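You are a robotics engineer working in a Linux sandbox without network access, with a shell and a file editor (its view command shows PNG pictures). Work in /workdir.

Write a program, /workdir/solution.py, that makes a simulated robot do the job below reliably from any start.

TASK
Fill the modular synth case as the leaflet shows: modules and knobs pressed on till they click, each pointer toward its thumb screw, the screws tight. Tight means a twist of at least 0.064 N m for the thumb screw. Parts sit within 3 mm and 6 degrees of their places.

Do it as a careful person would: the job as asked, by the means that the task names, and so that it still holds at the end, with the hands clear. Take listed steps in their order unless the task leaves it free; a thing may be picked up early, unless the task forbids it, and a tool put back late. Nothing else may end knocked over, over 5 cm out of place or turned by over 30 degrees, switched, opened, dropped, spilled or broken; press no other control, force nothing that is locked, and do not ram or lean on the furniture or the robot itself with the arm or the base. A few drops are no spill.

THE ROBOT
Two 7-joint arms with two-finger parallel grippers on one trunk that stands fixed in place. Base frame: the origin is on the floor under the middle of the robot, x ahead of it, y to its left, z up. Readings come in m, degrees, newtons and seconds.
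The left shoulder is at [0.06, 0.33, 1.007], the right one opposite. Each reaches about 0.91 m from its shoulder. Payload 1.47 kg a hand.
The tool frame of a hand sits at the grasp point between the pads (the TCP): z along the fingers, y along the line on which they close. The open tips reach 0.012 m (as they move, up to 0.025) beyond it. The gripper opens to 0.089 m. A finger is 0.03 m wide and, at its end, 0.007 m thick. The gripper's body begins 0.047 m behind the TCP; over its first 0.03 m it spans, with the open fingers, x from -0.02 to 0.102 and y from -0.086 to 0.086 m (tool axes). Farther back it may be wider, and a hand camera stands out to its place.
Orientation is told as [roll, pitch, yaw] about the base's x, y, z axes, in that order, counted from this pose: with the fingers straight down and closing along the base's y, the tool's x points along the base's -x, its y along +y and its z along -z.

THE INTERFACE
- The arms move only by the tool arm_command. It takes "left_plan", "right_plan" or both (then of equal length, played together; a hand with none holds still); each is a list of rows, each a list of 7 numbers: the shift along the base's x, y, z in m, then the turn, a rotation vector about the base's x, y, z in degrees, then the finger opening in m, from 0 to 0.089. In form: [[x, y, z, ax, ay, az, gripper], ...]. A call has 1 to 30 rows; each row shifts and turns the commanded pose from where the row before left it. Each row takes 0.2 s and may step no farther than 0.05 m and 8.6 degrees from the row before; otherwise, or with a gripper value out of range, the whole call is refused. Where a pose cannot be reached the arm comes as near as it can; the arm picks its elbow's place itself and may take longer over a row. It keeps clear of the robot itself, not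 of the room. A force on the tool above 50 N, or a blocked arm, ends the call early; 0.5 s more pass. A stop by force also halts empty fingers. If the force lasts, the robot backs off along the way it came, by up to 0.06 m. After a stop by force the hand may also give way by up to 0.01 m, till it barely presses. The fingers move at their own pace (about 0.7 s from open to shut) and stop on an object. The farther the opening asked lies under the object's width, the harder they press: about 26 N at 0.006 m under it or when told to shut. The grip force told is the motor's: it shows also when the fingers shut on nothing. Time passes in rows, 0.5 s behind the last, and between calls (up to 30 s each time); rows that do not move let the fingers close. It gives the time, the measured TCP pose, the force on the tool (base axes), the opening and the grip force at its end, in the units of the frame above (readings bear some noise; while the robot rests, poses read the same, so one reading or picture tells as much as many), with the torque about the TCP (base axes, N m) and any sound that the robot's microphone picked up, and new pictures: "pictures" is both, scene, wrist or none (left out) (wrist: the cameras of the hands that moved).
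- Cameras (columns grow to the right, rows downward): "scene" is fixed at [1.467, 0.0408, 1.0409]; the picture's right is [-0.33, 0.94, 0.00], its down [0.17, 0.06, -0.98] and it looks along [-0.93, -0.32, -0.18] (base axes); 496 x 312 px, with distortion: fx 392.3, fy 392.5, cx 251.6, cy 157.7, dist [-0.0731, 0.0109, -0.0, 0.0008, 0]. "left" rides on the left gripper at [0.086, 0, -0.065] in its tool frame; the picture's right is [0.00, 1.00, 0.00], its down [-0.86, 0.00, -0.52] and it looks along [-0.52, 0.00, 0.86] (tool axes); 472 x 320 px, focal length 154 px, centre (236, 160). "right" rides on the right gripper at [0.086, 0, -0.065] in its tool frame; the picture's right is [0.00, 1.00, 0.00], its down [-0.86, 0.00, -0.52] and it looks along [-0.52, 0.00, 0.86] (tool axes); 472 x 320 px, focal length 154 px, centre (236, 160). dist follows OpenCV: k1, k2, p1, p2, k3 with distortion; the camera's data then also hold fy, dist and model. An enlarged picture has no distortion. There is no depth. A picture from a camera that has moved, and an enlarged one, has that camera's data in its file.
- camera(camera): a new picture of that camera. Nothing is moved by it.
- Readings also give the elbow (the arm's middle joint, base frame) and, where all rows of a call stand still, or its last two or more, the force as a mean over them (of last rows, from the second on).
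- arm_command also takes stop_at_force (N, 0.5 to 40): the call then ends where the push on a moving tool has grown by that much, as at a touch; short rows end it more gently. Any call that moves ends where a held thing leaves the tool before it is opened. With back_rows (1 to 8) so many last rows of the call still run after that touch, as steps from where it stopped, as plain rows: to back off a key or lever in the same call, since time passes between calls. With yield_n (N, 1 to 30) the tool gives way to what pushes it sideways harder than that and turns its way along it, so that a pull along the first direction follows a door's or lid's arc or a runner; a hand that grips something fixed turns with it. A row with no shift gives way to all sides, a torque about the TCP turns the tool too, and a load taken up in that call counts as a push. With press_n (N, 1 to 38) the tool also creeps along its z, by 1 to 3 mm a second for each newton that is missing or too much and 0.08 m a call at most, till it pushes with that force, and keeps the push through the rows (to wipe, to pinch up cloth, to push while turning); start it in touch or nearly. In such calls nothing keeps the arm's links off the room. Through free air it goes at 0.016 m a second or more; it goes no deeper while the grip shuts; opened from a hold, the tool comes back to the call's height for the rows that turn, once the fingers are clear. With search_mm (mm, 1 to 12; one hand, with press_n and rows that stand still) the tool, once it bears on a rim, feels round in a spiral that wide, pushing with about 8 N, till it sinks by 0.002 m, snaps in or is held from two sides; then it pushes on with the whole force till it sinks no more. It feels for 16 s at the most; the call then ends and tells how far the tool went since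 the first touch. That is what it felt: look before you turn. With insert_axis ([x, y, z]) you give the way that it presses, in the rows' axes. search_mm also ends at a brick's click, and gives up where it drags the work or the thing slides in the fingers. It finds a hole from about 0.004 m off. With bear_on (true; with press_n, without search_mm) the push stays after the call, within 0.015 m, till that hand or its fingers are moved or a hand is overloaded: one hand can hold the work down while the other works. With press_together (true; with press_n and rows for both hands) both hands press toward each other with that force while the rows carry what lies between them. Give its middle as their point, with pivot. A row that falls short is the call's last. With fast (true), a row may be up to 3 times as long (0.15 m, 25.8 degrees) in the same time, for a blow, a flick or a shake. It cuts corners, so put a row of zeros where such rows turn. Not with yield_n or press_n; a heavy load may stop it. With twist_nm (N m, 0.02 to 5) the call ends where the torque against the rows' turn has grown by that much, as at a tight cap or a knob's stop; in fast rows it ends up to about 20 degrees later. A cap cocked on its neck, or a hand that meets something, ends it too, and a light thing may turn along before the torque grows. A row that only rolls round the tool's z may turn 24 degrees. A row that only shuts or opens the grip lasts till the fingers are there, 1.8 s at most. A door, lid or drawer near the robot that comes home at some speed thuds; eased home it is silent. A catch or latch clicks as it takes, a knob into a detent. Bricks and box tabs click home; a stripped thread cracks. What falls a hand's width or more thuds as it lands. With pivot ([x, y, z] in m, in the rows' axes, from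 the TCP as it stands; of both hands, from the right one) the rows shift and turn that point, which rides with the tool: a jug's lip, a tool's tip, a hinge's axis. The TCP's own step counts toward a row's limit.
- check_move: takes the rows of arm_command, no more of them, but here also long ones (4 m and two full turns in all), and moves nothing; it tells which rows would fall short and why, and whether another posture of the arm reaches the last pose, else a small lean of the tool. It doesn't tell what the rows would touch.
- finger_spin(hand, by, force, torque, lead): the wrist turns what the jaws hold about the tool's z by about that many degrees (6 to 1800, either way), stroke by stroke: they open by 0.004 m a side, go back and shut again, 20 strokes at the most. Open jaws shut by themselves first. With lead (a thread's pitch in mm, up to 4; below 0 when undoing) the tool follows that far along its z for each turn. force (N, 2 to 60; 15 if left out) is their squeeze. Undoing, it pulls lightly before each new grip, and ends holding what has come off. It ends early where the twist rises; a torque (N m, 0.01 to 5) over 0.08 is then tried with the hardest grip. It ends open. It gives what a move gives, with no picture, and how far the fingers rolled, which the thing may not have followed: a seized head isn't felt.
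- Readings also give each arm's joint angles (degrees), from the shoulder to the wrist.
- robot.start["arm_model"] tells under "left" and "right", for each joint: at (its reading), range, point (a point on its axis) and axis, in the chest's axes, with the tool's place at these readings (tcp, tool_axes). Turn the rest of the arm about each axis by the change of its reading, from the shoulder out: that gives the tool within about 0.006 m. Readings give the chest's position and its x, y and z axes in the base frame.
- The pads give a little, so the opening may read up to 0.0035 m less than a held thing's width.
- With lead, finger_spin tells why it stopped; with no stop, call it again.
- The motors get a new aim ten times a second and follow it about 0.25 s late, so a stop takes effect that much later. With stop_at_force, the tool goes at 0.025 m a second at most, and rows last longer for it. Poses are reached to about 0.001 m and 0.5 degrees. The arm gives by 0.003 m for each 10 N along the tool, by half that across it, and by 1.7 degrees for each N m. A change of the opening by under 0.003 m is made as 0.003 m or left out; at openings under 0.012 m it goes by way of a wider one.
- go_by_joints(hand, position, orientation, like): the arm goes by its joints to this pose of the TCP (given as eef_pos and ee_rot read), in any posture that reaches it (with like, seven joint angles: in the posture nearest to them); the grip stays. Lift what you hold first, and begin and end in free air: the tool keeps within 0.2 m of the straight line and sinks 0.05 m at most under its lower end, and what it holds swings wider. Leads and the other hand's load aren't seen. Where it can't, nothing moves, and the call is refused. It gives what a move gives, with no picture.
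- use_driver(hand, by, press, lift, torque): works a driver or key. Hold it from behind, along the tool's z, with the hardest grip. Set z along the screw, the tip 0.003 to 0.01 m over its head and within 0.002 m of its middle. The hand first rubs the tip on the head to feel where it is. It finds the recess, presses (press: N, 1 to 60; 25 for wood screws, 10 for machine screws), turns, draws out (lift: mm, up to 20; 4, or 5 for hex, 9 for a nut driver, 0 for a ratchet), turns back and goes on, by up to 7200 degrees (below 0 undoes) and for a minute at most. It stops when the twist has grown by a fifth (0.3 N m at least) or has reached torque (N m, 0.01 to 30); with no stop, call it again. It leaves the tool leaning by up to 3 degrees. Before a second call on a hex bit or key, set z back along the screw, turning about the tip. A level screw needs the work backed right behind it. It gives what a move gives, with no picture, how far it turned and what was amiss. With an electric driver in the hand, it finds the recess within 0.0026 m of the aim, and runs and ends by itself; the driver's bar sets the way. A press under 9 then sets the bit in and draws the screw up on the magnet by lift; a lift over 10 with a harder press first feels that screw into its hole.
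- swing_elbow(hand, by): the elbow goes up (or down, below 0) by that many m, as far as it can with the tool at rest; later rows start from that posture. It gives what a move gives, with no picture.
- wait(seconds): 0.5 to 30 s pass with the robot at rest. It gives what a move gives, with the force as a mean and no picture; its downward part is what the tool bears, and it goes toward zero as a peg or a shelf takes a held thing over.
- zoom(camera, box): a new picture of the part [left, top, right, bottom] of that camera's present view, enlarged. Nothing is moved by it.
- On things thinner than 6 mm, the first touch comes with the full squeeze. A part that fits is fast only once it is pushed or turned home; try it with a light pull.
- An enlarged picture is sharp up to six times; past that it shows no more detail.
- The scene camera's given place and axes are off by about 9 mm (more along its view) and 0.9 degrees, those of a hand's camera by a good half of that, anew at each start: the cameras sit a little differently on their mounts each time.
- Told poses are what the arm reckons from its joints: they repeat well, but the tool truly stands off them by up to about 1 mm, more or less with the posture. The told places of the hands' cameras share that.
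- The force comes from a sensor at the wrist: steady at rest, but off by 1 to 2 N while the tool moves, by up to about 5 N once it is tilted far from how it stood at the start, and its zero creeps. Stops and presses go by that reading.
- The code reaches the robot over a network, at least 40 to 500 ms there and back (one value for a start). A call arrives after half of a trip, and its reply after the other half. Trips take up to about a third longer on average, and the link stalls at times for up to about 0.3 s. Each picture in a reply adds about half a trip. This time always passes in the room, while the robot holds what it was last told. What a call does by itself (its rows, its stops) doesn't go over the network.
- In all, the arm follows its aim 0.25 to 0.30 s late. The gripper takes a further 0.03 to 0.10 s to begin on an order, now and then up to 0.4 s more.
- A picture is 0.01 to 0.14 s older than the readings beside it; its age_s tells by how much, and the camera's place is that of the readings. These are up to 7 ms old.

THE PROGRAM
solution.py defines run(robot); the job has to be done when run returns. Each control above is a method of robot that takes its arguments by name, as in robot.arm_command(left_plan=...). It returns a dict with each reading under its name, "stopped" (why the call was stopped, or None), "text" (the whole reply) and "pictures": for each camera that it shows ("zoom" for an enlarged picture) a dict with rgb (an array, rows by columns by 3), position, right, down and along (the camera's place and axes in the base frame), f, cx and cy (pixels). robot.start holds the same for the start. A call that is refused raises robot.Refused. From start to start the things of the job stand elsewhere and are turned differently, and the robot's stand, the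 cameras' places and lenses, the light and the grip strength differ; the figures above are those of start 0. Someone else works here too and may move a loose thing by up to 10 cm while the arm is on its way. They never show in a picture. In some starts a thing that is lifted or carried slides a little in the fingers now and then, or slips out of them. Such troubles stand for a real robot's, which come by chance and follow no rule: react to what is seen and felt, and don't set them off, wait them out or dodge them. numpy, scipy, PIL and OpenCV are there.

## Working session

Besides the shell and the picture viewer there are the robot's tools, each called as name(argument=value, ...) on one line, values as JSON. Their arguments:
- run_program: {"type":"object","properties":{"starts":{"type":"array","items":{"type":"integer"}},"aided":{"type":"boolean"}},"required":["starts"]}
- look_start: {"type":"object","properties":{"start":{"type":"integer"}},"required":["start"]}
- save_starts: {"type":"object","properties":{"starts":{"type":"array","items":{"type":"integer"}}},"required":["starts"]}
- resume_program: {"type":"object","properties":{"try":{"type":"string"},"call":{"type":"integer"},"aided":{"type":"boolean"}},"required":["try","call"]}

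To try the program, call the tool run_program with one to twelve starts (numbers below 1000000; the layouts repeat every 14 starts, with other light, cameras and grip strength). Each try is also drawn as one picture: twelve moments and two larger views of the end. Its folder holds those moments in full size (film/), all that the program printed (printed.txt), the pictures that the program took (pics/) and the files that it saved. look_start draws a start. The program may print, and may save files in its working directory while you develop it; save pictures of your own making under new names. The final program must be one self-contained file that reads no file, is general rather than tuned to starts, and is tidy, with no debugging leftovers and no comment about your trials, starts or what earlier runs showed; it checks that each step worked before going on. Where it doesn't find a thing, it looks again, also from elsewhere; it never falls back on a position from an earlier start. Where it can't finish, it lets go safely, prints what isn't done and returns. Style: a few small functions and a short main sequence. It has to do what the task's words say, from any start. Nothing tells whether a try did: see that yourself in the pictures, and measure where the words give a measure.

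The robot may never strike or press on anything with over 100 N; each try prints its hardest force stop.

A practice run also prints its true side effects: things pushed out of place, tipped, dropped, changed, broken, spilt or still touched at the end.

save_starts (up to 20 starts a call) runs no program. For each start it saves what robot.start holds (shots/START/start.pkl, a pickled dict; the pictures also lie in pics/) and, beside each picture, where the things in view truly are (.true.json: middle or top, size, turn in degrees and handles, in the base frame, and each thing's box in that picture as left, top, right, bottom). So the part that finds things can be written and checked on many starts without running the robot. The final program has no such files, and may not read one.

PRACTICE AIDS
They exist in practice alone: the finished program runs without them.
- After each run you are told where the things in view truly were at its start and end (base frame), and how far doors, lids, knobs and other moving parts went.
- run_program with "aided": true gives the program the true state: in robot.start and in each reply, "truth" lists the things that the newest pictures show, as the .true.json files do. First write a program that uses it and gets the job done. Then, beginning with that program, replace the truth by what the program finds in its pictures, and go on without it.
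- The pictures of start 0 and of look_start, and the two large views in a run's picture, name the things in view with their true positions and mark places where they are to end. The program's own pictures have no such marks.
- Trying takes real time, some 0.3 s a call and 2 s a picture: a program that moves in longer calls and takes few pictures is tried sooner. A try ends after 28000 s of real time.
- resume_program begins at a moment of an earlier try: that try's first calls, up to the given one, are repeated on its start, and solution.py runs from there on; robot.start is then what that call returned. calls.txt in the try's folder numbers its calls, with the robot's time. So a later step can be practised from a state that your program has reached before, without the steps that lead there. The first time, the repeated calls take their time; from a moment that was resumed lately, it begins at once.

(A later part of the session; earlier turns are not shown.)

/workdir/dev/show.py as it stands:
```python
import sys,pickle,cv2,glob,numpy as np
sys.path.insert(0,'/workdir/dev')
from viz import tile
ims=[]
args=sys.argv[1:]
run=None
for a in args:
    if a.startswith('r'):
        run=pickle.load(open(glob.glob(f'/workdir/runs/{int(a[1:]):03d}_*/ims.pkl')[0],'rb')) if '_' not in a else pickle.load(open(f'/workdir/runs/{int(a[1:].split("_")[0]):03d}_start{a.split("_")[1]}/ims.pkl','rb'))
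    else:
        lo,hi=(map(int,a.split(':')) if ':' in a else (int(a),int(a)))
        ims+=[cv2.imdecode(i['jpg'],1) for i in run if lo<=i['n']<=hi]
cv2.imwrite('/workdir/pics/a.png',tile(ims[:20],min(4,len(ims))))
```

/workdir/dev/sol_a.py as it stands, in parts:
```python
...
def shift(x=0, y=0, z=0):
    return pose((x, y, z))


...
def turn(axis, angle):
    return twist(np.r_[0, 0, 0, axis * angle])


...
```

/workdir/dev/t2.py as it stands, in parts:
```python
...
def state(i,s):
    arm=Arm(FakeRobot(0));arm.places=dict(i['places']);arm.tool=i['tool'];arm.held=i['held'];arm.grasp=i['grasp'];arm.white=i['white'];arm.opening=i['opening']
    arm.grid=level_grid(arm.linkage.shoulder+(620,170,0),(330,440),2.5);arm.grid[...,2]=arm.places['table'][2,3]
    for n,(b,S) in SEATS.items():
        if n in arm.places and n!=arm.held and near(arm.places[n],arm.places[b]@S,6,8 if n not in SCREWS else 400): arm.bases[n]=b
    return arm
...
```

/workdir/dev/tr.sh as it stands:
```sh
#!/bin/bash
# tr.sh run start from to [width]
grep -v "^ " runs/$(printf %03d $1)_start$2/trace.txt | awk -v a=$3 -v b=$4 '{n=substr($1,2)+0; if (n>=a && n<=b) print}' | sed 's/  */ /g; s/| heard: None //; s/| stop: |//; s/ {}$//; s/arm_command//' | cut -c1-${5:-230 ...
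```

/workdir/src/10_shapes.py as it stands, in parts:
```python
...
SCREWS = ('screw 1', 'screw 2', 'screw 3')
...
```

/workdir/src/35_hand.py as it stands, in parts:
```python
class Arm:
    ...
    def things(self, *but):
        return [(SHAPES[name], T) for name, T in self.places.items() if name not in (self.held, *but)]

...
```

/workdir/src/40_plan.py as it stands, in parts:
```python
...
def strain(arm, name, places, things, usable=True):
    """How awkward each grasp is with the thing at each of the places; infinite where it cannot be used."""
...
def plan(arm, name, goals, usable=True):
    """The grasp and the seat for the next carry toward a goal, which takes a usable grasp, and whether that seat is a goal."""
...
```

```bash
cd /workdir && dev/tr.sh 27 25 785 887 170 | grep -v "\* " | grep "fit\|plan\|DROP" | awk '!/fit/ || $6+0>.55 || $7+0>.55' | head -20; python dev/show.py r27_25 232:241
```

```text
[785 t1374] DROP screw 1 2 6 [ 618. -363.4 821.4]
[792 t1384] fit 233 block 0.95 [ 526.3 -375.6 737.1] d [-0.3 0.7 0.1 0. -0. 0. ]
[795 t1388] fit 234 screw 1 0.52 [ 624. -339.8 777.2] d [ 6.1 23.6 -4.9 127.1 -2. 126.7]
[798 t1393] fit 235 screw 1 0.37 [ 627.7 -390.5 777.2] d [ 9.8 -27.1 -4.9 -0.2 -90.2 0.6]
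[816 t1424] fit 236 screw 1 0.49 [ 576.5 -371.7 756.2] d [ -0.9 3.3 0.1 0. 0. -51.5]
[819 t1429] fit 237 screw 1 0.65 [ 577.4 -372.9 756.4] d [ 0. 2.1 0.2 -0. 0. -0.3]
[822 t1434] fit 238 screw 1 0.47 [ 739.8 -409.7 777.2] d [ -0.1 0.3 -2.6 -11.6 119.9 119.5]
[825 t1438] fit 239 screw 1 0.59 [ 732.5 -401.5 777.3] d [-7.4 8.5 -2.5 61.3 73.1 57.6]
[828 t1443] fit 240 screw 1 0.41 [ 397.6 -317.8 737.6] d [ 0.2 17.2 0. -0. -0. -0.7]
[831 t1448] fit 241 screw 1 0.45 [ 396.9 -317.6 737.5] d [ -0.5 17.4 0. -0. 0. 178.8]
[834 t1452] fit 242 screw 1 0.53 [ 745. -220.1 777.2] d [ 0.1 4.9 -2.6 -112.7 -23.9 112. ]
[837 t1457] fit 243 screw 1 0.48 [ 744. -224. 777.2] d [ -0.9 1. -2.6 -78.1 51.7 48. ]
[840 t1462] fit 244 screw 1 0.46 [ 347.1 -222.4 737.5] d [ -5.3 22.6 -2.6 -90. 0.3 -0.3]
[843 t1467] fit 245 screw 1 0.22 [ 352.3 -246.2 740.1] d [-0.1 -1.2 0. 0. 0. -0. ]
[843 t1467] plan screw 1 none
[855 t1512] fit 246 screw 1 0.42 [ 573.4 -355.4 756. ] d [-14.6 6.9 -0.3 0. 0. 38.9]
[858 t1516] fit 247 screw 1 0.37 [ 579.6 -380.2 753.5] d [ -8.4 -17.9 -2.9 -78.2 -64. 80.1]
[876 t1548] fit 248 screw 1 0.87 [ 545.3 -360. 756.1] d [-2.1 0. 0. 0. 0. 52.4]
[876 t1548] plan screw 1 none
[887 t1592] fit 249 screw 1 0.87 [ 559.1 -363.4 756.1] d [-1.2 -3.4 -0. -0. 0. 37.3]
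```

View /workdir/pics/a.png

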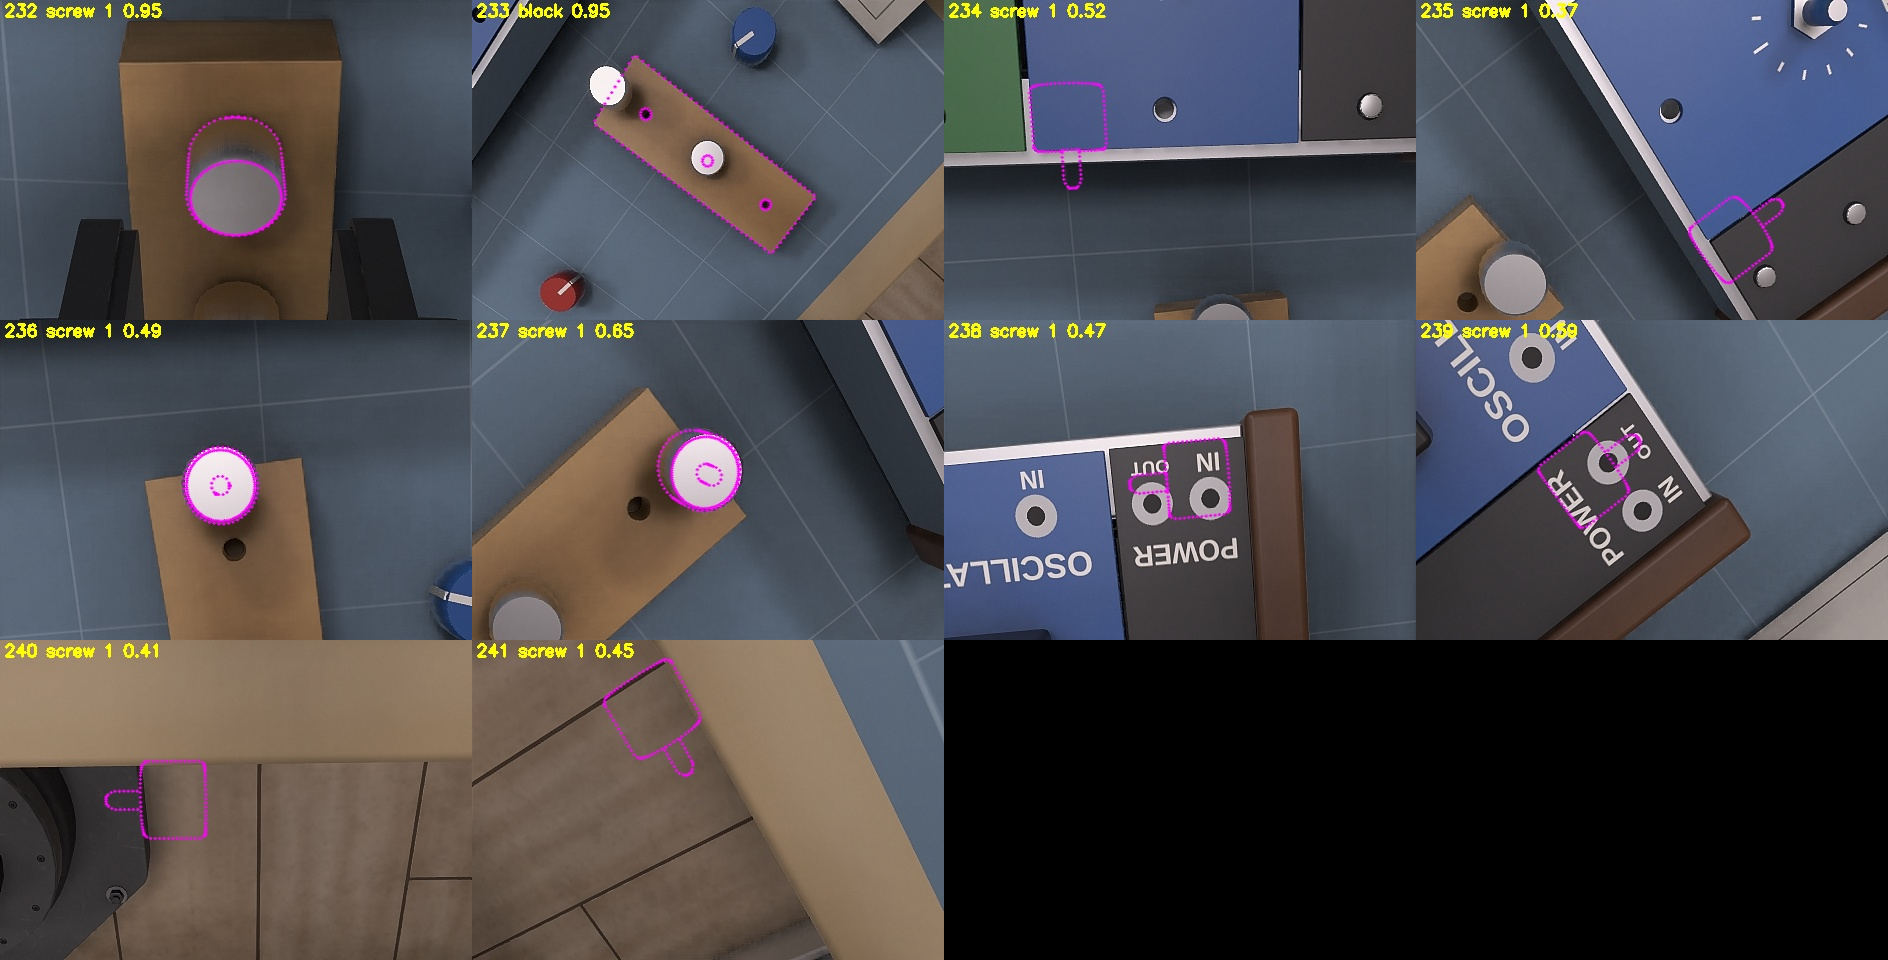

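```bash
cd /workdir/dev && cat > t23.py <<'E'
from t2 import *
np.set_printoptions(precision=1,suppress=True,linewidth=200)
I=ims(27,25)
for n in (237,248):
  i=I[n];arm=state(i,25);name='screw 1';arm.places[name]=i['T'];arm.bases['screw 3']='block'
  for k in ('block',*SCREWS): print(k,arm.places[k][:3,3],arm.places[k][2,2].round(2))
  tk=strain(arm,name,[arm.places[name]],arm.things(name))[0];print(np.isfinite(tk).sum())
  for x in (-36,36):
    hole=shift(x,0,16);goals=[('block', hole @ shift(z=-3) @ turn(Z, a) @ turn(Y, 5) @ shift(z=4)) for a in range(0, 360, 15)]
    try: r=plan(arm,name,goals);print(x,r and (r[0],r[1][0],r[2]))
    except Trouble as e: print(x,e)
E
OMP_NUM_THREADS=1 python t23.py; cd ..; python dev/show.py r27_25 246:254
```

```text
block [ 526.3 -375.6  729.1] 1.0
screw 1 [ 577.4 -372.9  758.9] -1.0
screw 2 [ 422.4 -405.   738.4] 0.58
screw 3 [ 526.3 -375.6  745.1] 1.0
532Traceback (most recent call last):
  File "/workdir/dev/t23.py", line 10, in <module>
    try: r=plan(arm,name,goals);print(x,r and (r[0],r[1][0],r[2]))
           ~~~~^^^^^^^^^^^^^^^^
  File "/workdir/src/40_plan.py", line 85, in plan
    seats, onward = stages(arm, name), costs(goals, usable)
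                    ~~~~~~^^^^^^^^^^^
  File "/workdir/src/40_plan.py", line 69, in stages
    spot = inv(arm.places['table']) @ free_spot(arm, name, shunned)
                                      ~~~~~~~~~^^^^^^^^^^^^^^^^^^^^
  File "/workdir/src/40_plan.py", line 60, in free_spot
    grid = grid[(grid[:, :2] @ arm.bench[:, :2].T + arm.bench[:, 2]).max(1) < -.6 * SHAPES[name].radius]
                               ~~~~~~~~~^^^^^^^
TypeError: 'NoneType' object is not subscriptable
```

View /workdir/pics/a.png

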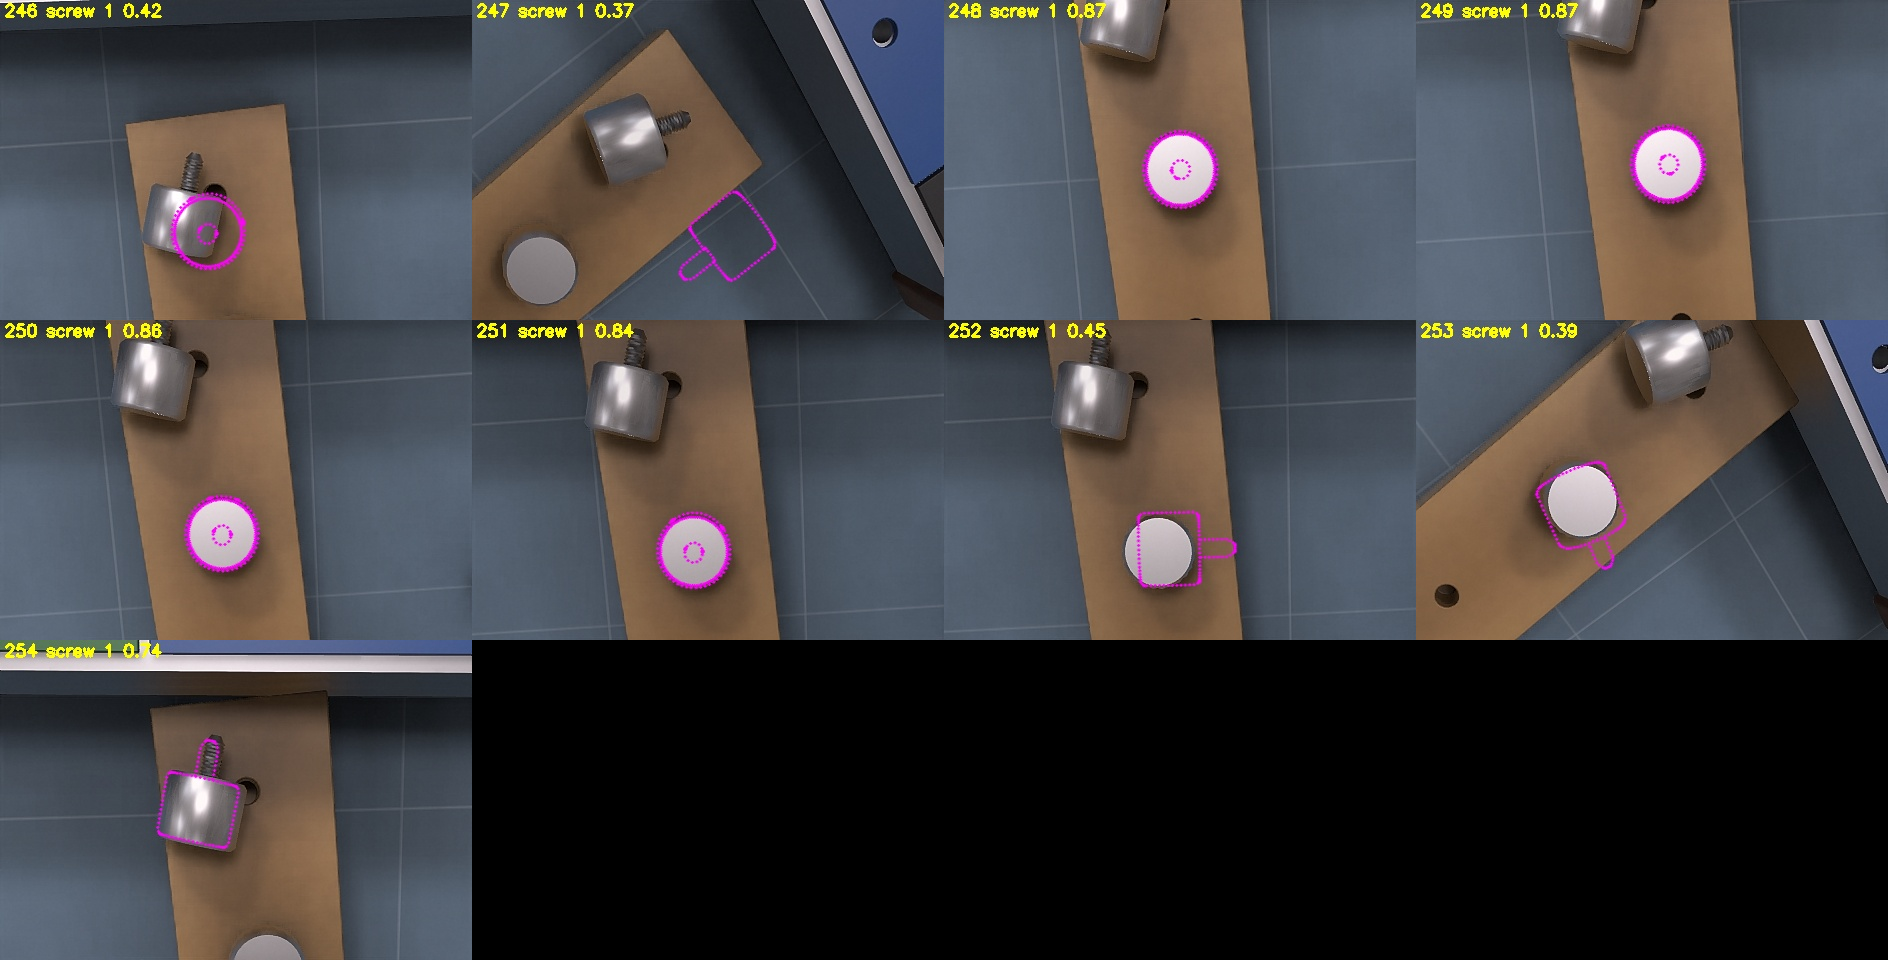

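```bash
cd /workdir; cat /tmp/t9_0.txt /tmp/t9_1.txt | head -60; wc -l src/*.py; ls dev
```

```text
Traceback (most recent call last):
  File "/workdir/dev/t9.py", line 11, in <module>
    get_ready(arm)
    ~~~~~~~~~^^^^^
  File "/workdir/src/60_main.py", line 15, in get_ready
    calibrate(arm, fingers, views)
    ~~~~~~~~~^^^^^^^^^^^^^^^^^^^^^
  File "/workdir/src/45_look.py", line 46, in calibrate
    raise Trouble('the camera could not be calibrated')
lib.Trouble: the camera could not be calibrated
23 5 731.0 {'screw 2': 8, 'leaflet': 7} 66
   65 src/00_head.py
  170 src/10_shapes.py
  106 src/20_vision.py
  113 src/25_chart.py
   61 src/30_arm.py
  167 src/35_hand.py
  153 src/40_plan.py
  233 src/45_look.py
  226 src/50_skills.py
   83 src/60_main.py
 1377 total
base.py
data.py
drop.py
e1.py
e10.py
e11.py
e12.py
e13.py
e2.py
e3.py
e4.py
e5.py
e6.py
e7.py
e8.py
e9.py
edgeviz.py
first.pkl
fit.py
ims.py
joint.pkl
kin.py
lib.py
post1.py
probe.py
show.py
sol_a.py
sub.py
surv.py
t.py
t1.py
t10.py
t11.py
t12.py
t13.py
t14.py
t15.py
t16.py
t17.py
t18.py
t19.py
t2.py
t20.py
t21.py
t22.py
t23.py
t3.py
t4.py
t5.py
t6.py
t7.py
t8.py
t9.py
t_cal.py
t_joint.py
t_lay.py
t_plan.py
t_screw.py
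tr.sh
trace.py
viz.py
x_arm.py
```

```bash
cd /workdir; cat src/00_head.py src/10_shapes.py src/20_vision.py src/25_chart.py
```

```text
"""Fills the modular synth case with the right arm. Lengths are in mm, angles in degrees."""
from contextlib import suppress
from functools import cache
from itertools import islice, product

import cv2
import numpy as np
from numpy.linalg import inv, norm
from scipy.ndimage import gaussian_filter1d, maximum_filter1d
from scipy.spatial import ConvexHull
from scipy.spatial.transform import Rotation


class Trouble(Exception):
    """A step did not work."""


# ---------------------------------------------------------------- poses

X, Y, Z = np.eye(3)
DOWN = np.diag([1., -1, -1, 1])


def pose(point=(0, 0, 0), axes=np.eye(3)):
    T = np.eye(4)
    T[:3, :3], T[:3, 3] = axes, point
    return T


def shift(x=0, y=0, z=0):
    return pose((x, y, z))


def twist(v):
    return pose(v[:3], Rotation.from_rotvec(v[3:], degrees=True).as_matrix())


def turn(axis, angle):
    return twist(np.r_[0, 0, 0, axis * angle])


def put(T, points):
    return np.asarray(points) @ T[:3, :3].T + T[:3, 3]


def gap(A, B):
    """The shift and the turn that lead from pose A to pose B, in the base's axes."""
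    spin = Rotation.from_matrix(B[..., :3, :3] @ np.swapaxes(A[..., :3, :3], -1, -2))
    return np.concatenate([B[..., :3, 3] - A[..., :3, 3], spin.as_rotvec(degrees=True)], -1)


def near(A, B, distance, angle):
    d = gap(A, B)
    return norm(d[:3]) < distance and norm(d[3:]) < angle


def heading(v):
    return np.degrees(np.arctan2(v[1], v[0]))


def lean(azimuth, tilt, roll=0):
    """Tool axes with the fingers tilted from straight down toward the azimuth."""
    return turn(Z, azimuth) @ turn(Y, -tilt) @ turn(Z, roll) @ DOWN


# ---------------------------------------------------------------- shapes

def block(x, y, z, bevel=0):
    """Corners of a box; a single number is a half size about zero."""
    spans = np.array([(-s, s) if np.isscalar(s) else s for s in (x, y, z)], float)
    corners = np.array(list(product(*spans)))
    inward = np.sign(spans.mean(1) - corners) * bevel
    return np.vstack([corners + inward * (1 - axis) for axis in np.eye(3)])


def circle(x, y, z, radius, n=24):
    a = np.arange(n) * 2 * np.pi / n
    return np.c_[x + radius * np.cos(a), y + radius * np.sin(a), np.full(n, z)]


def lathe(*profile, y=0):
    return np.vstack([circle(0, y, z, radius, 24 if radius > 4 else 12) for radius, z in profile])


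def line(a, b, step=3, faces=(Z, -Z)):
    """Edge samples: place, direction and the normals of the two faces that meet there."""
    a, b = np.array(a, float), np.array(b, float)
    n = max(1, round(norm(b - a) / step))
    places = a + (np.arange(n)[:, None] + .5) / n * (b - a)
    return np.stack([places, *(np.tile(v, (n, 1)) for v in ((b - a) / norm(b - a), *faces))], 1)


def loop(points, step=3):
    return np.vstack([line(a, b, step) for a, b in zip(points, np.roll(points, 1, 0))])


class Shape:
    """Convex solids (colour, corners), with the edges of the sharp ones and with the marks that are printed on them."""

    def __init__(self, sharp, blunt=(), marks=(), step=3, most=99):
        self.colours, hulls = zip(*((colour, ConvexHull(corners)) for colour, corners in (*sharp, *blunt)))
        self.planes = [np.unique(h.equations.round(6), axis=0) for h in hulls]
        self.frames = np.array([pose((h.max_bound + h.min_bound) / 2) for h in hulls])
        self.halves = np.array([(h.max_bound - h.min_bound) / 2 for h in hulls])
        self.corners = np.vstack([h.points[h.vertices] for h in hulls])
        self.middle = (self.corners.max(0) + self.corners.min(0)) / 2
        self.radius = norm(self.corners - self.middle, axis=1).max()
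        edges = [np.zeros((0, 4, 3)), *marks]
        for hull in hulls[:len(sharp)]:
            normals = hull.equations[:, :3]
            for (i, k), j in np.ndenumerate(hull.neighbors):
                if i < j and normals[i] @ normals[j] < .9999:
                    a, b = hull.points[np.delete(hull.simplices[i], k)]
                    edges.append(line(a, b, max(step, norm(b - a) / most), normals[[i, j]]))
        self.edges = np.vstack(edges)

    def crossings(self, starts, ends):
        """Where the lines from the starts (0) to the ends (1) enter and leave each solid."""
        spans = []
        for planes in self.planes:
            outside = starts @ planes[:, :3].T + planes[:, 3] + .15
            rate = (ends - starts) @ planes[:, :3].T + 1e-9
            spans.append([np.where(rate < 0, -outside / rate, -np.inf).max(1), np.where(rate > 0, -outside / rate, np.inf).min(1)])
        return np.swapaxes(spans, 0, 1)


def case_shape():
    marks = [loop(circle(x, SCREW_Y, 38, 1.65, 12)) for x in BAYS.values()]
    for s in (1, -1):
        marks += [line((-72, s * y, 38), (72, s * y, 38), 4) for y in (48.6, 66.7)]
        marks += [loop(circle(s * x, -51.3, 40.2, 4.65, 12)) for x in (85, 98.2)]
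        marks += [line((s * 76.4, y - 7, 40), (s * 76.4, y + 7, 40)) for y in (57, -57)]
    cheeks = [('brown', block(x, 69, (0, 44), 1)) for x in ((-119, -107), (107, 119))]
    walls = [('grey', block(107, y, (0, 37.2))) for y in ((-66.7, -48.5), (48.5, 66.7))]
    walls += [('black', block(x, 64.2, (0, 40))) for x in ((-107, -76.4), (76.4, 107))]
    walls += [(None, block((x - 2, x + 2), 48.5, (0, 34))) for x in DIVIDERS] + [(None, block(107, 60, (0, 8)))]
    return Shape(cheeks, walls, marks, 4)


def module_shape(colour, half, shaft):
    sharp = [('grey', block(half - 2.6, 45.5, (.15, 30))), (colour, block(half, 64.25, (30, 31.7))),
             ('black', block(13, (-26, -14), (31, 51.7), .9))]
    marks = [loop(circle(0, SCREW_Y, 31.7, 2.5, 12))]
    marks += [loop(circle(s * half * .44, -51.3, 31.8, 4.65, 12)) for s in (1, -1)]
    return Shape(sharp, [('grey', lathe((3, 32), (3, 46), y=SHAFT_Y))] * shaft, marks, 2, 16)


def knob_shape(colour):
    marks = [line((x, .8, 17.1), (x, 9.2, 17.1), .8) for x in (-.95, .95)] + [loop(circle(0, 0, 17, 9.2)), loop(circle(0, 0, 0, 3.2))]
    return Shape([(colour, lathe((9.8, 0), (9.8, 16), (9.2, 17)))], [('grey', block(1, (0, 9.2), (16, 17.2)))], marks, 2)


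def finger_shape(x, y, z, radius):
    """A flat piece of a finger, its end at z with rounded corners."""
    rim = np.vstack([circle(s * (x - radius), z - radius, 0, radius, 16) for s in (1, -1)])[:, :2]
    return np.array([(u, v, w) for (u, w), v in product([*rim, (x, z - 38), (-x, z - 38)], y)])


def finger_tip(opening):
    """How far the finger tips reach beyond the TCP."""
    return np.sqrt(55 ** 2 - (opening / 2 - 9) ** 2) - 29.7


@cache
def hand_shape(opening):
    y, z = opening / 2, finger_tip(opening)
    sharp, blunt = [], [block(26, 52, (-80, -46)), block(38, 52, (-150, -80)), block((-60, -30), 18, (-119, -80))]
    for side in ((1, 1, 1), (1, -1, 1)):
        sharp += [side * finger_shape(half, (y + a, y + b), z - back, r) for half, a, b, back, r in FINGER]
        blunt += [side * block(15, (y + 2, y + 20), (z - 66, z - 38)), side * block(8, (y + 15, y + 43), (z - 88, z - 46))]
    return Shape([('black', s) for s in sharp], [('black', s) for s in blunt], (), 1)


FINGER = [(14.6, 0, 1.5, 1, 3), (16, 1.5, 6.9, 0, 4), (8.5, 6.9, 12.9, 7.5, 7)]
WIDEST, GAPE, SPIN_REACH = 88, 9, 712
POSTURE_LIMITS = (-90, -40, -25, 30, -125, -35, -180), (90, 180, 25, 180, 125, 180, 180)
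MIDDLE_POSTURE = np.array([25, 10, 0, 100, 0, 70])
SCREW_Y, SHAFT_Y, DIVIDERS = 56, 18, (-15.24, 25.4)
BAYS = {'oscillator': -45.72, 'noise': 5.08, 'filter': 50.8}
KNOBS = {'blue knob': 'oscillator', 'red knob': 'filter'}
SCREWS = ('screw 1', 'screw 2', 'screw 3')
LOOSE = ('case', *BAYS, 'block', *KNOBS, *SCREWS)
SEATS = {**{name: ('case', shift(x, 0, 8)) for name, x in BAYS.items()},
         **{name: (module, shift(0, SCREW_Y, 31.7)) for name, module in zip(SCREWS, BAYS)},
         **{name: (module, shift(0, SHAFT_Y, 34.5)) for name, module in KNOBS.items()}}
SCREW = [('grey', lathe((7.3, 0), (7.9, .7), (7.9, 12.3), (7.3, 13))), ('steel', lathe((.9, -8), (1.9, -6.6), (1.9, 0)))]
SHAPES = {
    'leaflet': Shape([('grey', block(210, (0, 320), (-3, 0)))], [(None, block(208, (2, 318), (-150, -2)))], (), 8),
    'case': case_shape(),
    'oscillator': module_shape('blue', 30.3, True),
    'noise': module_shape('green', 20.15, False),
    'filter': module_shape('red', 25.2, True),
    'block': Shape([('brown', block(54, 18, (0, 16)))], (), [loop(circle(x, 0, 16, 2.6, 12)) for x in (-36, 0, 36)]),
    **{name: knob_shape(name.split()[0]) for name in KNOBS},
    **dict.fromkeys(SCREWS, Shape(SCREW, (), [loop(circle(0, 0, z, 7.25), .5) for z in (-.1, 13)], 1)),
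    'fence': Shape([], [(None, block((-2000, 0), (0, 320), (-150, 0)))]),
    'wall': Shape([], [(None, block(2000, (193, 700), 2000))]),
    'table': Shape([], [(None, block(2000, 2000, (-500, -3)))]),
}
WRIST = Shape([], [(None, block(*spans)) for spans in (((70, 110), 22, (-100, -60)), ((30, 95), 10, (-150, -90)),
                                                       (44, 44, (-230, -150)), (50, 50, (-295, -230)))])


def separation(frames, halves, things):
    """The least gap between the things (shape, pose) and each set of boxes (frames, half sizes); below zero they overlap."""
    if len(frames) > 200:
        return np.concatenate([separation(part, halves, things) for part in np.array_split(frames, 2)])
    others = inv(np.vstack([T @ shape.frames for shape, T in things]))
    sizes = np.vstack([shape.halves for shape, _ in things])
    middles = np.tensordot(frames[..., 3], others[:, :3], (-1, -1))
    gaps = norm(np.maximum(abs(middles) - sizes, 0), axis=-1) - norm(halves, axis=1)[:, None]
    i, j, k = np.nonzero(gaps < 20)
    R = others[k, :3, :3] @ frames[i, j, :3, :3]
    own = R.transpose(0, 2, 1)
    axes = np.concatenate([0 * own + np.eye(3), own, np.cross(np.eye(3)[:, None], own[:, None]).reshape(-1, 9, 3)], 1)
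    spans = abs(axes @ middles[i, j, k, :, None]) - abs(axes) @ sizes[k, :, None] - abs(axes @ R) @ halves[j, :, None]
    lengths = norm(axes, axis=2)
    gaps[i, j, k] = np.where(lengths > .05, spans[..., 0] / (lengths + 1e-9), -99).max(1)
    return gaps.min((1, 2))


def resting(shape, T):
    """The pose of a shape that is turned so and touches a level top under its middle."""
    return shift(*-put(T, shape.middle)[:2], -put(T, shape.corners)[:, 2].min()) @ T


def rests(name, teetering=False):
    """The ways in which a thing can rest on a level top, the usual one first; also those from which it tips into one of them."""
    if name == 'leaflet':
        return [turn(X, 56)]
    tilts = {**dict.fromkeys(SCREWS, [90, 180] + teetering * [115]), **dict.fromkeys(KNOBS, [0, 90, 180] + teetering * [25, 115]),
             **dict.fromkeys(BAYS, [0, 85, -85])}
    return [resting(SHAPES[name], turn(Y, a)) for a in tilts.get(name, [0])]


# ---------------------------------------------------------------- fitting shapes to pictures

class View:
    """A picture of the hand's camera, with the camera's pose and the hand that may hide things in it."""

    def __init__(self, picture, camera, hand):
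        self.rgb = picture['rgb'].astype(np.float32)
        self.f, self.centre = picture['f'], np.array([picture['cx'], picture['cy']]) - .5
        self.camera, self.hand = camera, hand

    def pixels(self, points):
        p = put(inv(self.camera), points)
        return p[..., :2] / np.maximum(p[..., 2:], 1) * self.f + self.centre

    def shows(self, pixels):
        return ((pixels > 2) & (pixels < np.array(self.rgb.shape[1::-1]) - 3)).all(-1)

    def unhidden(self):
        """One at the pixels that the hand does not cover, else zero."""
        rows, columns = self.rgb.shape[:2]
        u, v = np.meshgrid(np.arange(4, columns, 8), np.arange(4, rows, 8))
        rays = put(self.camera, np.stack([u - self.centre[0], v - self.centre[1], 0 * u + self.f], -1).reshape(-1, 3))
        free = ~hidden(rays, self.camera[:3, 3], [self.hand]).reshape(u.shape)
        return cv2.resize(cv2.erode(free.astype(np.float32), np.ones((3, 3))), (columns, rows))

    def sample(self, pixels):
        return cv2.remap(self.rgb, pixels.astype(np.float32), None, cv2.INTER_LINEAR, borderMode=cv2.BORDER_REPLICATE)


def hidden(points, eye, things, beyond=0):
    """Whether the things cut the lines of sight to the points, or their sequels by that many lengths."""
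    cut = np.zeros(len(points), bool)
    for shape, T in things:
        enter, leave = shape.crossings(put(inv(T), points), put(inv(T), eye))
        cut |= (np.maximum(enter, -beyond) < np.minimum(leave, 1)).any(0)
    return cut


def outline(shape, T, eye, others=(), beyond=0):
    """The outline and the marks of a shape, as far as they can be seen from the eye."""
    rays = put(inv(T), eye) - shape.edges[:, 0]
    one, other = np.einsum('nfi,ni->fn', shape.edges[:, 2:], rays / norm(rays, axis=1)[:, None])
    edges = shape.edges[(one * other < 0) & ((one != -other) | (abs(one) > .3))]
    return edges[~hidden(put(T, edges[:, 0]), eye, [(shape, T), *others], beyond)]


def find_edges(view, T, edges, reach, dark):
    """Looks across each edge for the picture's own: gives its normal, its place along that, and its strength."""
    at, ahead, out = (view.pixels(put(T, edges[:, 0] + .1 * v)) for v in (0, edges[:, 1], edges[:, 2] + edges[:, 3]))
    along = (ahead - at) / (norm(ahead - at, axis=1)[:, None] + 1e-9)
    across = along[:, ::-1] * (-1, 1)
    across[((out - at) * across).sum(1) < 0] *= -1
    step = max(.5, reach / 12)
    offsets = np.arange(-16, 17) * step
    spots = at[:, None] + offsets[:, None] * across[:, None]
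    profile = np.mean([view.sample(spots + k * max(1, step) * along[:, None]) for k in range(-2, 3)], 0)
    slope = gaussian_filter1d(profile, max(1, .8 / step), axis=1, order=1)
    strength = np.maximum(slope.mean(2), 0) if dark else norm(slope, axis=2)
    peaks = (strength >= np.roll(strength, 1, 1)) & (strength >= np.roll(strength, -1, 1)) & (abs(offsets) <= reach)
    best = np.argmax(peaks * np.sqrt(strength) * np.exp(-(offsets / reach) ** 2), 1).clip(1, 31)
    a, b, c = (strength[np.arange(len(at)), best + k] for k in (-1, 0, 1))
    offset = offsets[best] + step * np.clip(.5 * (a - c) / np.minimum(a - 2 * b + c, -1e-6), -.5, .5)
    return across, (at * across).sum(1) + offset, peaks.any(1) * np.clip(b / 4, 0, 1)


def align(scene, spread, reaches):
    """Finds the unknowns that put the edges of shapes on those in the pictures, and the share of edges that agree.

    scene(x) lists (view, shape, pose, things that may hide it); spread tells how far each unknown may be from zero."""
    x, prior, share = np.zeros(len(spread)), np.diag(np.array(spread, float) ** -2), 0
    for reach in reaches:
        found = []
        for (view, shape, T, others), *nudged in zip(scene(x), *(scene(x + d) for d in np.eye(len(x)) * .01)):
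            eye, fingers = view.camera[:3, 3], shape is view.hand[0]
            edges = outline(shape, T, eye, others, 3 * fingers)
            edges = edges[view.shows(view.pixels(put(T, edges[:, 0])))]
            if len(edges) > 4:
                width = max(2, reach * view.f / norm(put(T, edges[:, 0].mean(0)) - eye))
                across, target, weight = find_edges(view, T, edges, width, fingers)
                places = np.array([(view.pixels(put(P, edges[:, 0])) * across).sum(1) for P in (T, *(n[2] for n in nudged))])
                found.append(((places[1:] - places[0]).T / .01, places[0] - target, weight, np.full(len(edges), width)))
        if not found:
            return x, 0
        J, miss, weight, width = (np.concatenate(v) for v in zip(*found))
        step = np.zeros(len(x))
        for softness in (.6, .6, .3, .3, .3):
            w = weight / (1 + ((miss + J @ step) / (softness * width)) ** 2) ** 2 / (width / 2) ** 2
            step = np.linalg.solve(J.T @ (J * w[:, None]) + prior, -J.T @ (w * miss) - prior @ x)
        x += step
        share = np.mean(np.minimum(2 * weight, 1) * (abs(miss + J @ step) < width / 2))
    return x, share


def fit(parts, T, views, others, spread, reaches, axes=np.eye(4)):
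    """Refines the pose of a thing made of parts (shape, pose on it); spread is told along and about the axes given."""
    frame = pose(put(T, parts[0][0].middle), axes[:3, :3])
    local = inv(frame) @ T

    def scene(x):
        things = [(shape, frame @ twist(x) @ local @ seat) for shape, seat in parts]
        return [(view, *thing, [view.hand, *things, *others]) for view in views for thing in things]

    x, share = align(scene, spread, reaches)
    return frame @ twist(x) @ local, share


# ---------------------------------------------------------------- searching the table

COLOURS = ('blue', 'red', 'green', 'brown', 'steel', 'grey', 'black')


def colour_shares(shade):
    """How much each pixel looks like each of the colours; shade is the logarithm of its ratio to white."""
    r, g, b = cv2.GaussianBlur(shade, (0, 0), 1).transpose(2, 0, 1)
    dark = -2.5 * (np.maximum(g, np.maximum(r, b)) + .85)
    plain = 1.5 - 6 * np.hypot(r - g, b - g)
    shares = (3 * (b - r - .42), 3 * (r - g - .35), 4 * (g - np.maximum(r, b)), 3 * np.minimum(g - b - .05, r - g + .1),
              plain, np.minimum(plain, 1 - dark), np.maximum(dark, np.minimum(plain, dark + 1)))
    return np.clip(np.stack(shares, -1), 0, 1)


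def level_grid(middle, size, cell):
    """Points that cover a level rectangle."""
    x, y = np.meshgrid(*(np.arange(-half, half, cell) for half in size), indexing='ij')
    return np.stack([x, y, 0 * x], -1) + middle


def rough_height(views, grid):
    """The height under the grid at which the fine patterns of all views lie on each other best."""
    def agreement(depth):
        patterns = []
        for view in views:
            pixels = view.pixels(grid - depth * Z)
            shade = np.log(view.sample(pixels).mean(2) + 10)
            fine = cv2.GaussianBlur(shade, (0, 0), .7) - cv2.GaussianBlur(shade, (0, 0), 1)
            patterns.append(np.tanh(300 * fine) * view.shows(pixels))
        return np.mean(np.sum(patterns, 0) ** 2 - np.sum(np.square(patterns), 0))

    return grid[0, 0, 2] - max(np.arange(120, 450, 8), key=agreement)


def top_view(shape, T, cell):
    """What a resting thing shows from above: some samples of its edges, and some spots of each of its colours."""
    random = np.random.default_rng(0)
    edges = shape.edges @ T[:3, :3].T + np.outer((1, 0, 0, 0), T[:3, 3])
    edges = edges[((edges[:, 2, 2] > .02) != (edges[:, 3, 2] > .02)) & (abs(edges[:, 1, 2]) < .9) & (edges[:, 0, 2] < 64)]
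    edges = random.permutation(edges[~hidden(edges[:, 0], 1e5 * Z, [(shape, T)])])[:80]
    corners = put(T, shape.corners)
    floor = random.uniform(corners.min(0), corners.max(0), (900, 3)) * (1, 1, 0)
    enter, leave = shape.crossings(put(inv(T), floor), put(inv(T), floor + Z))
    tops = np.where(enter < leave, leave, -1)
    points, colours = floor + tops.max(0)[:, None] * Z, np.array(shape.colours)[tops.argmax(0)]
    spots = {colour: points[(colours == colour) & (abs(points[:, 2] - 32) < 32)] for colour in COLOURS}
    least = 900 * 6 * cell ** 2 / np.ptp(corners[:, :2], axis=0).prod()
    return edges, {colour: points[:24] for colour, points in spots.items() if len(points) > least}


class Chart:
    """What some views show of edges and colours, laid out on level planes over a grid on the table."""

    def __init__(self, views, grid, white):
        self.grid, self.cell = grid, norm(grid[0, 1] - grid[0, 0])
        self.planes = np.zeros((17, len(COLOURS) + 2, *grid.shape[:2]), np.float32)
        seen = np.zeros_like(self.planes[:, :1])
        for view in views:
            shade = np.log((view.rgb + 8) / (white + 8))
            pictures = cv2.GaussianBlur(shade, (0, 0), .8), colour_shares(shade), view.unhidden()
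            for layer in range(17):
                pixels = view.pixels(grid + 4 * layer * Z).astype(np.float32)
                shade, colours, shown = (cv2.remap(picture, pixels, None, cv2.INTER_LINEAR) for picture in pictures)
                dx, dy = (cv2.Sobel(shade, -1, k, 1 - k) for k in (0, 1))
                edge = np.stack([dx * dx - dy * dy, 2 * dx * dy, dx * dx + dy * dy]).sum(-1)
                shown = cv2.erode(shown, np.ones((3, 3)))
                self.planes[layer] += shown * np.vstack([colours.transpose(2, 0, 1), edge[:2] / (edge[2] + .3)])
                seen[layer] += shown
        self.planes /= seen + .1

    def match(self, shape, rest):
        """For each cell, the best agreement of a thing that rests there, and its yaw."""
        edges, spots = top_view(shape, rest, self.cell)
        size, pad = self.grid.shape[:2], int((shape.radius + 50) / self.cell)
        planes = np.pad(self.planes, ((0, 0), (0, 0), (pad, pad), (pad, pad)))

        def mean(points, channel, weights=1):
            total = np.zeros(size, np.float32)
            cells = np.rint(points / (self.cell, self.cell, 4) + (pad, pad, 0)).astype(int)
            for (i, j, layer), weight in zip(cells, np.broadcast_to(weights, len(cells)) / len(cells)):
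                cv2.scaleAdd(planes[layer, channel, i:i + size[0], j:j + size[1]], weight, total, total)
            return total

        best, yaws = np.zeros(size), np.zeros(size)
        for yaw in np.linspace(0, 360, 2 * int(min(shape.radius, 140) / 2 + 8), endpoint=False):
            spin, double = turn(Z, yaw), np.radians(2 * (heading(edges[:, 1].T) + yaw))
            score = -mean(put(spin, edges[:, 0]), -2, np.cos(double)) - mean(put(spin, edges[:, 0]), -1, np.sin(double))
            for colour, points in spots.items():
                share = mean(put(spin, points), COLOURS.index(colour))
                if shape.radius < 30 and colour == shape.colours[0]:
                    share -= mean(put(spin, circle(*put(rest, shape.middle), shape.radius + 3, 16)), COLOURS.index(colour))
                score *= np.maximum(share + .05, 0) ** (1 / len(spots))
            yaws[score > best] = yaw
            best = np.maximum(best, score)
        return best, yaws

    def candidates(self, shape, ways, free, apart):
        """The scores and poses at which a thing matches in the free cells, some way apart, the best first."""
        scores, yaws = np.swapaxes([self.match(shape, rest) for rest in ways], 0, 1)
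        scores *= free
        while scores.max() > .05:
            k, *cell = np.unravel_index(scores.argmax(), scores.shape)
            place = self.grid[(*cell,)]
            yield scores.max(), shift(*place) @ turn(Z, yaws[(k, *cell)]) @ ways[k]
            scores[:, norm(self.grid - place, axis=2) < apart] = 0


def white_of(views):
    sample = np.vstack([view.rgb[::4, ::4].reshape(-1, 3) for view in views])
    return np.median(sample[sample.min(1) >= np.percentile(sample.min(1), 98)], 0)
```

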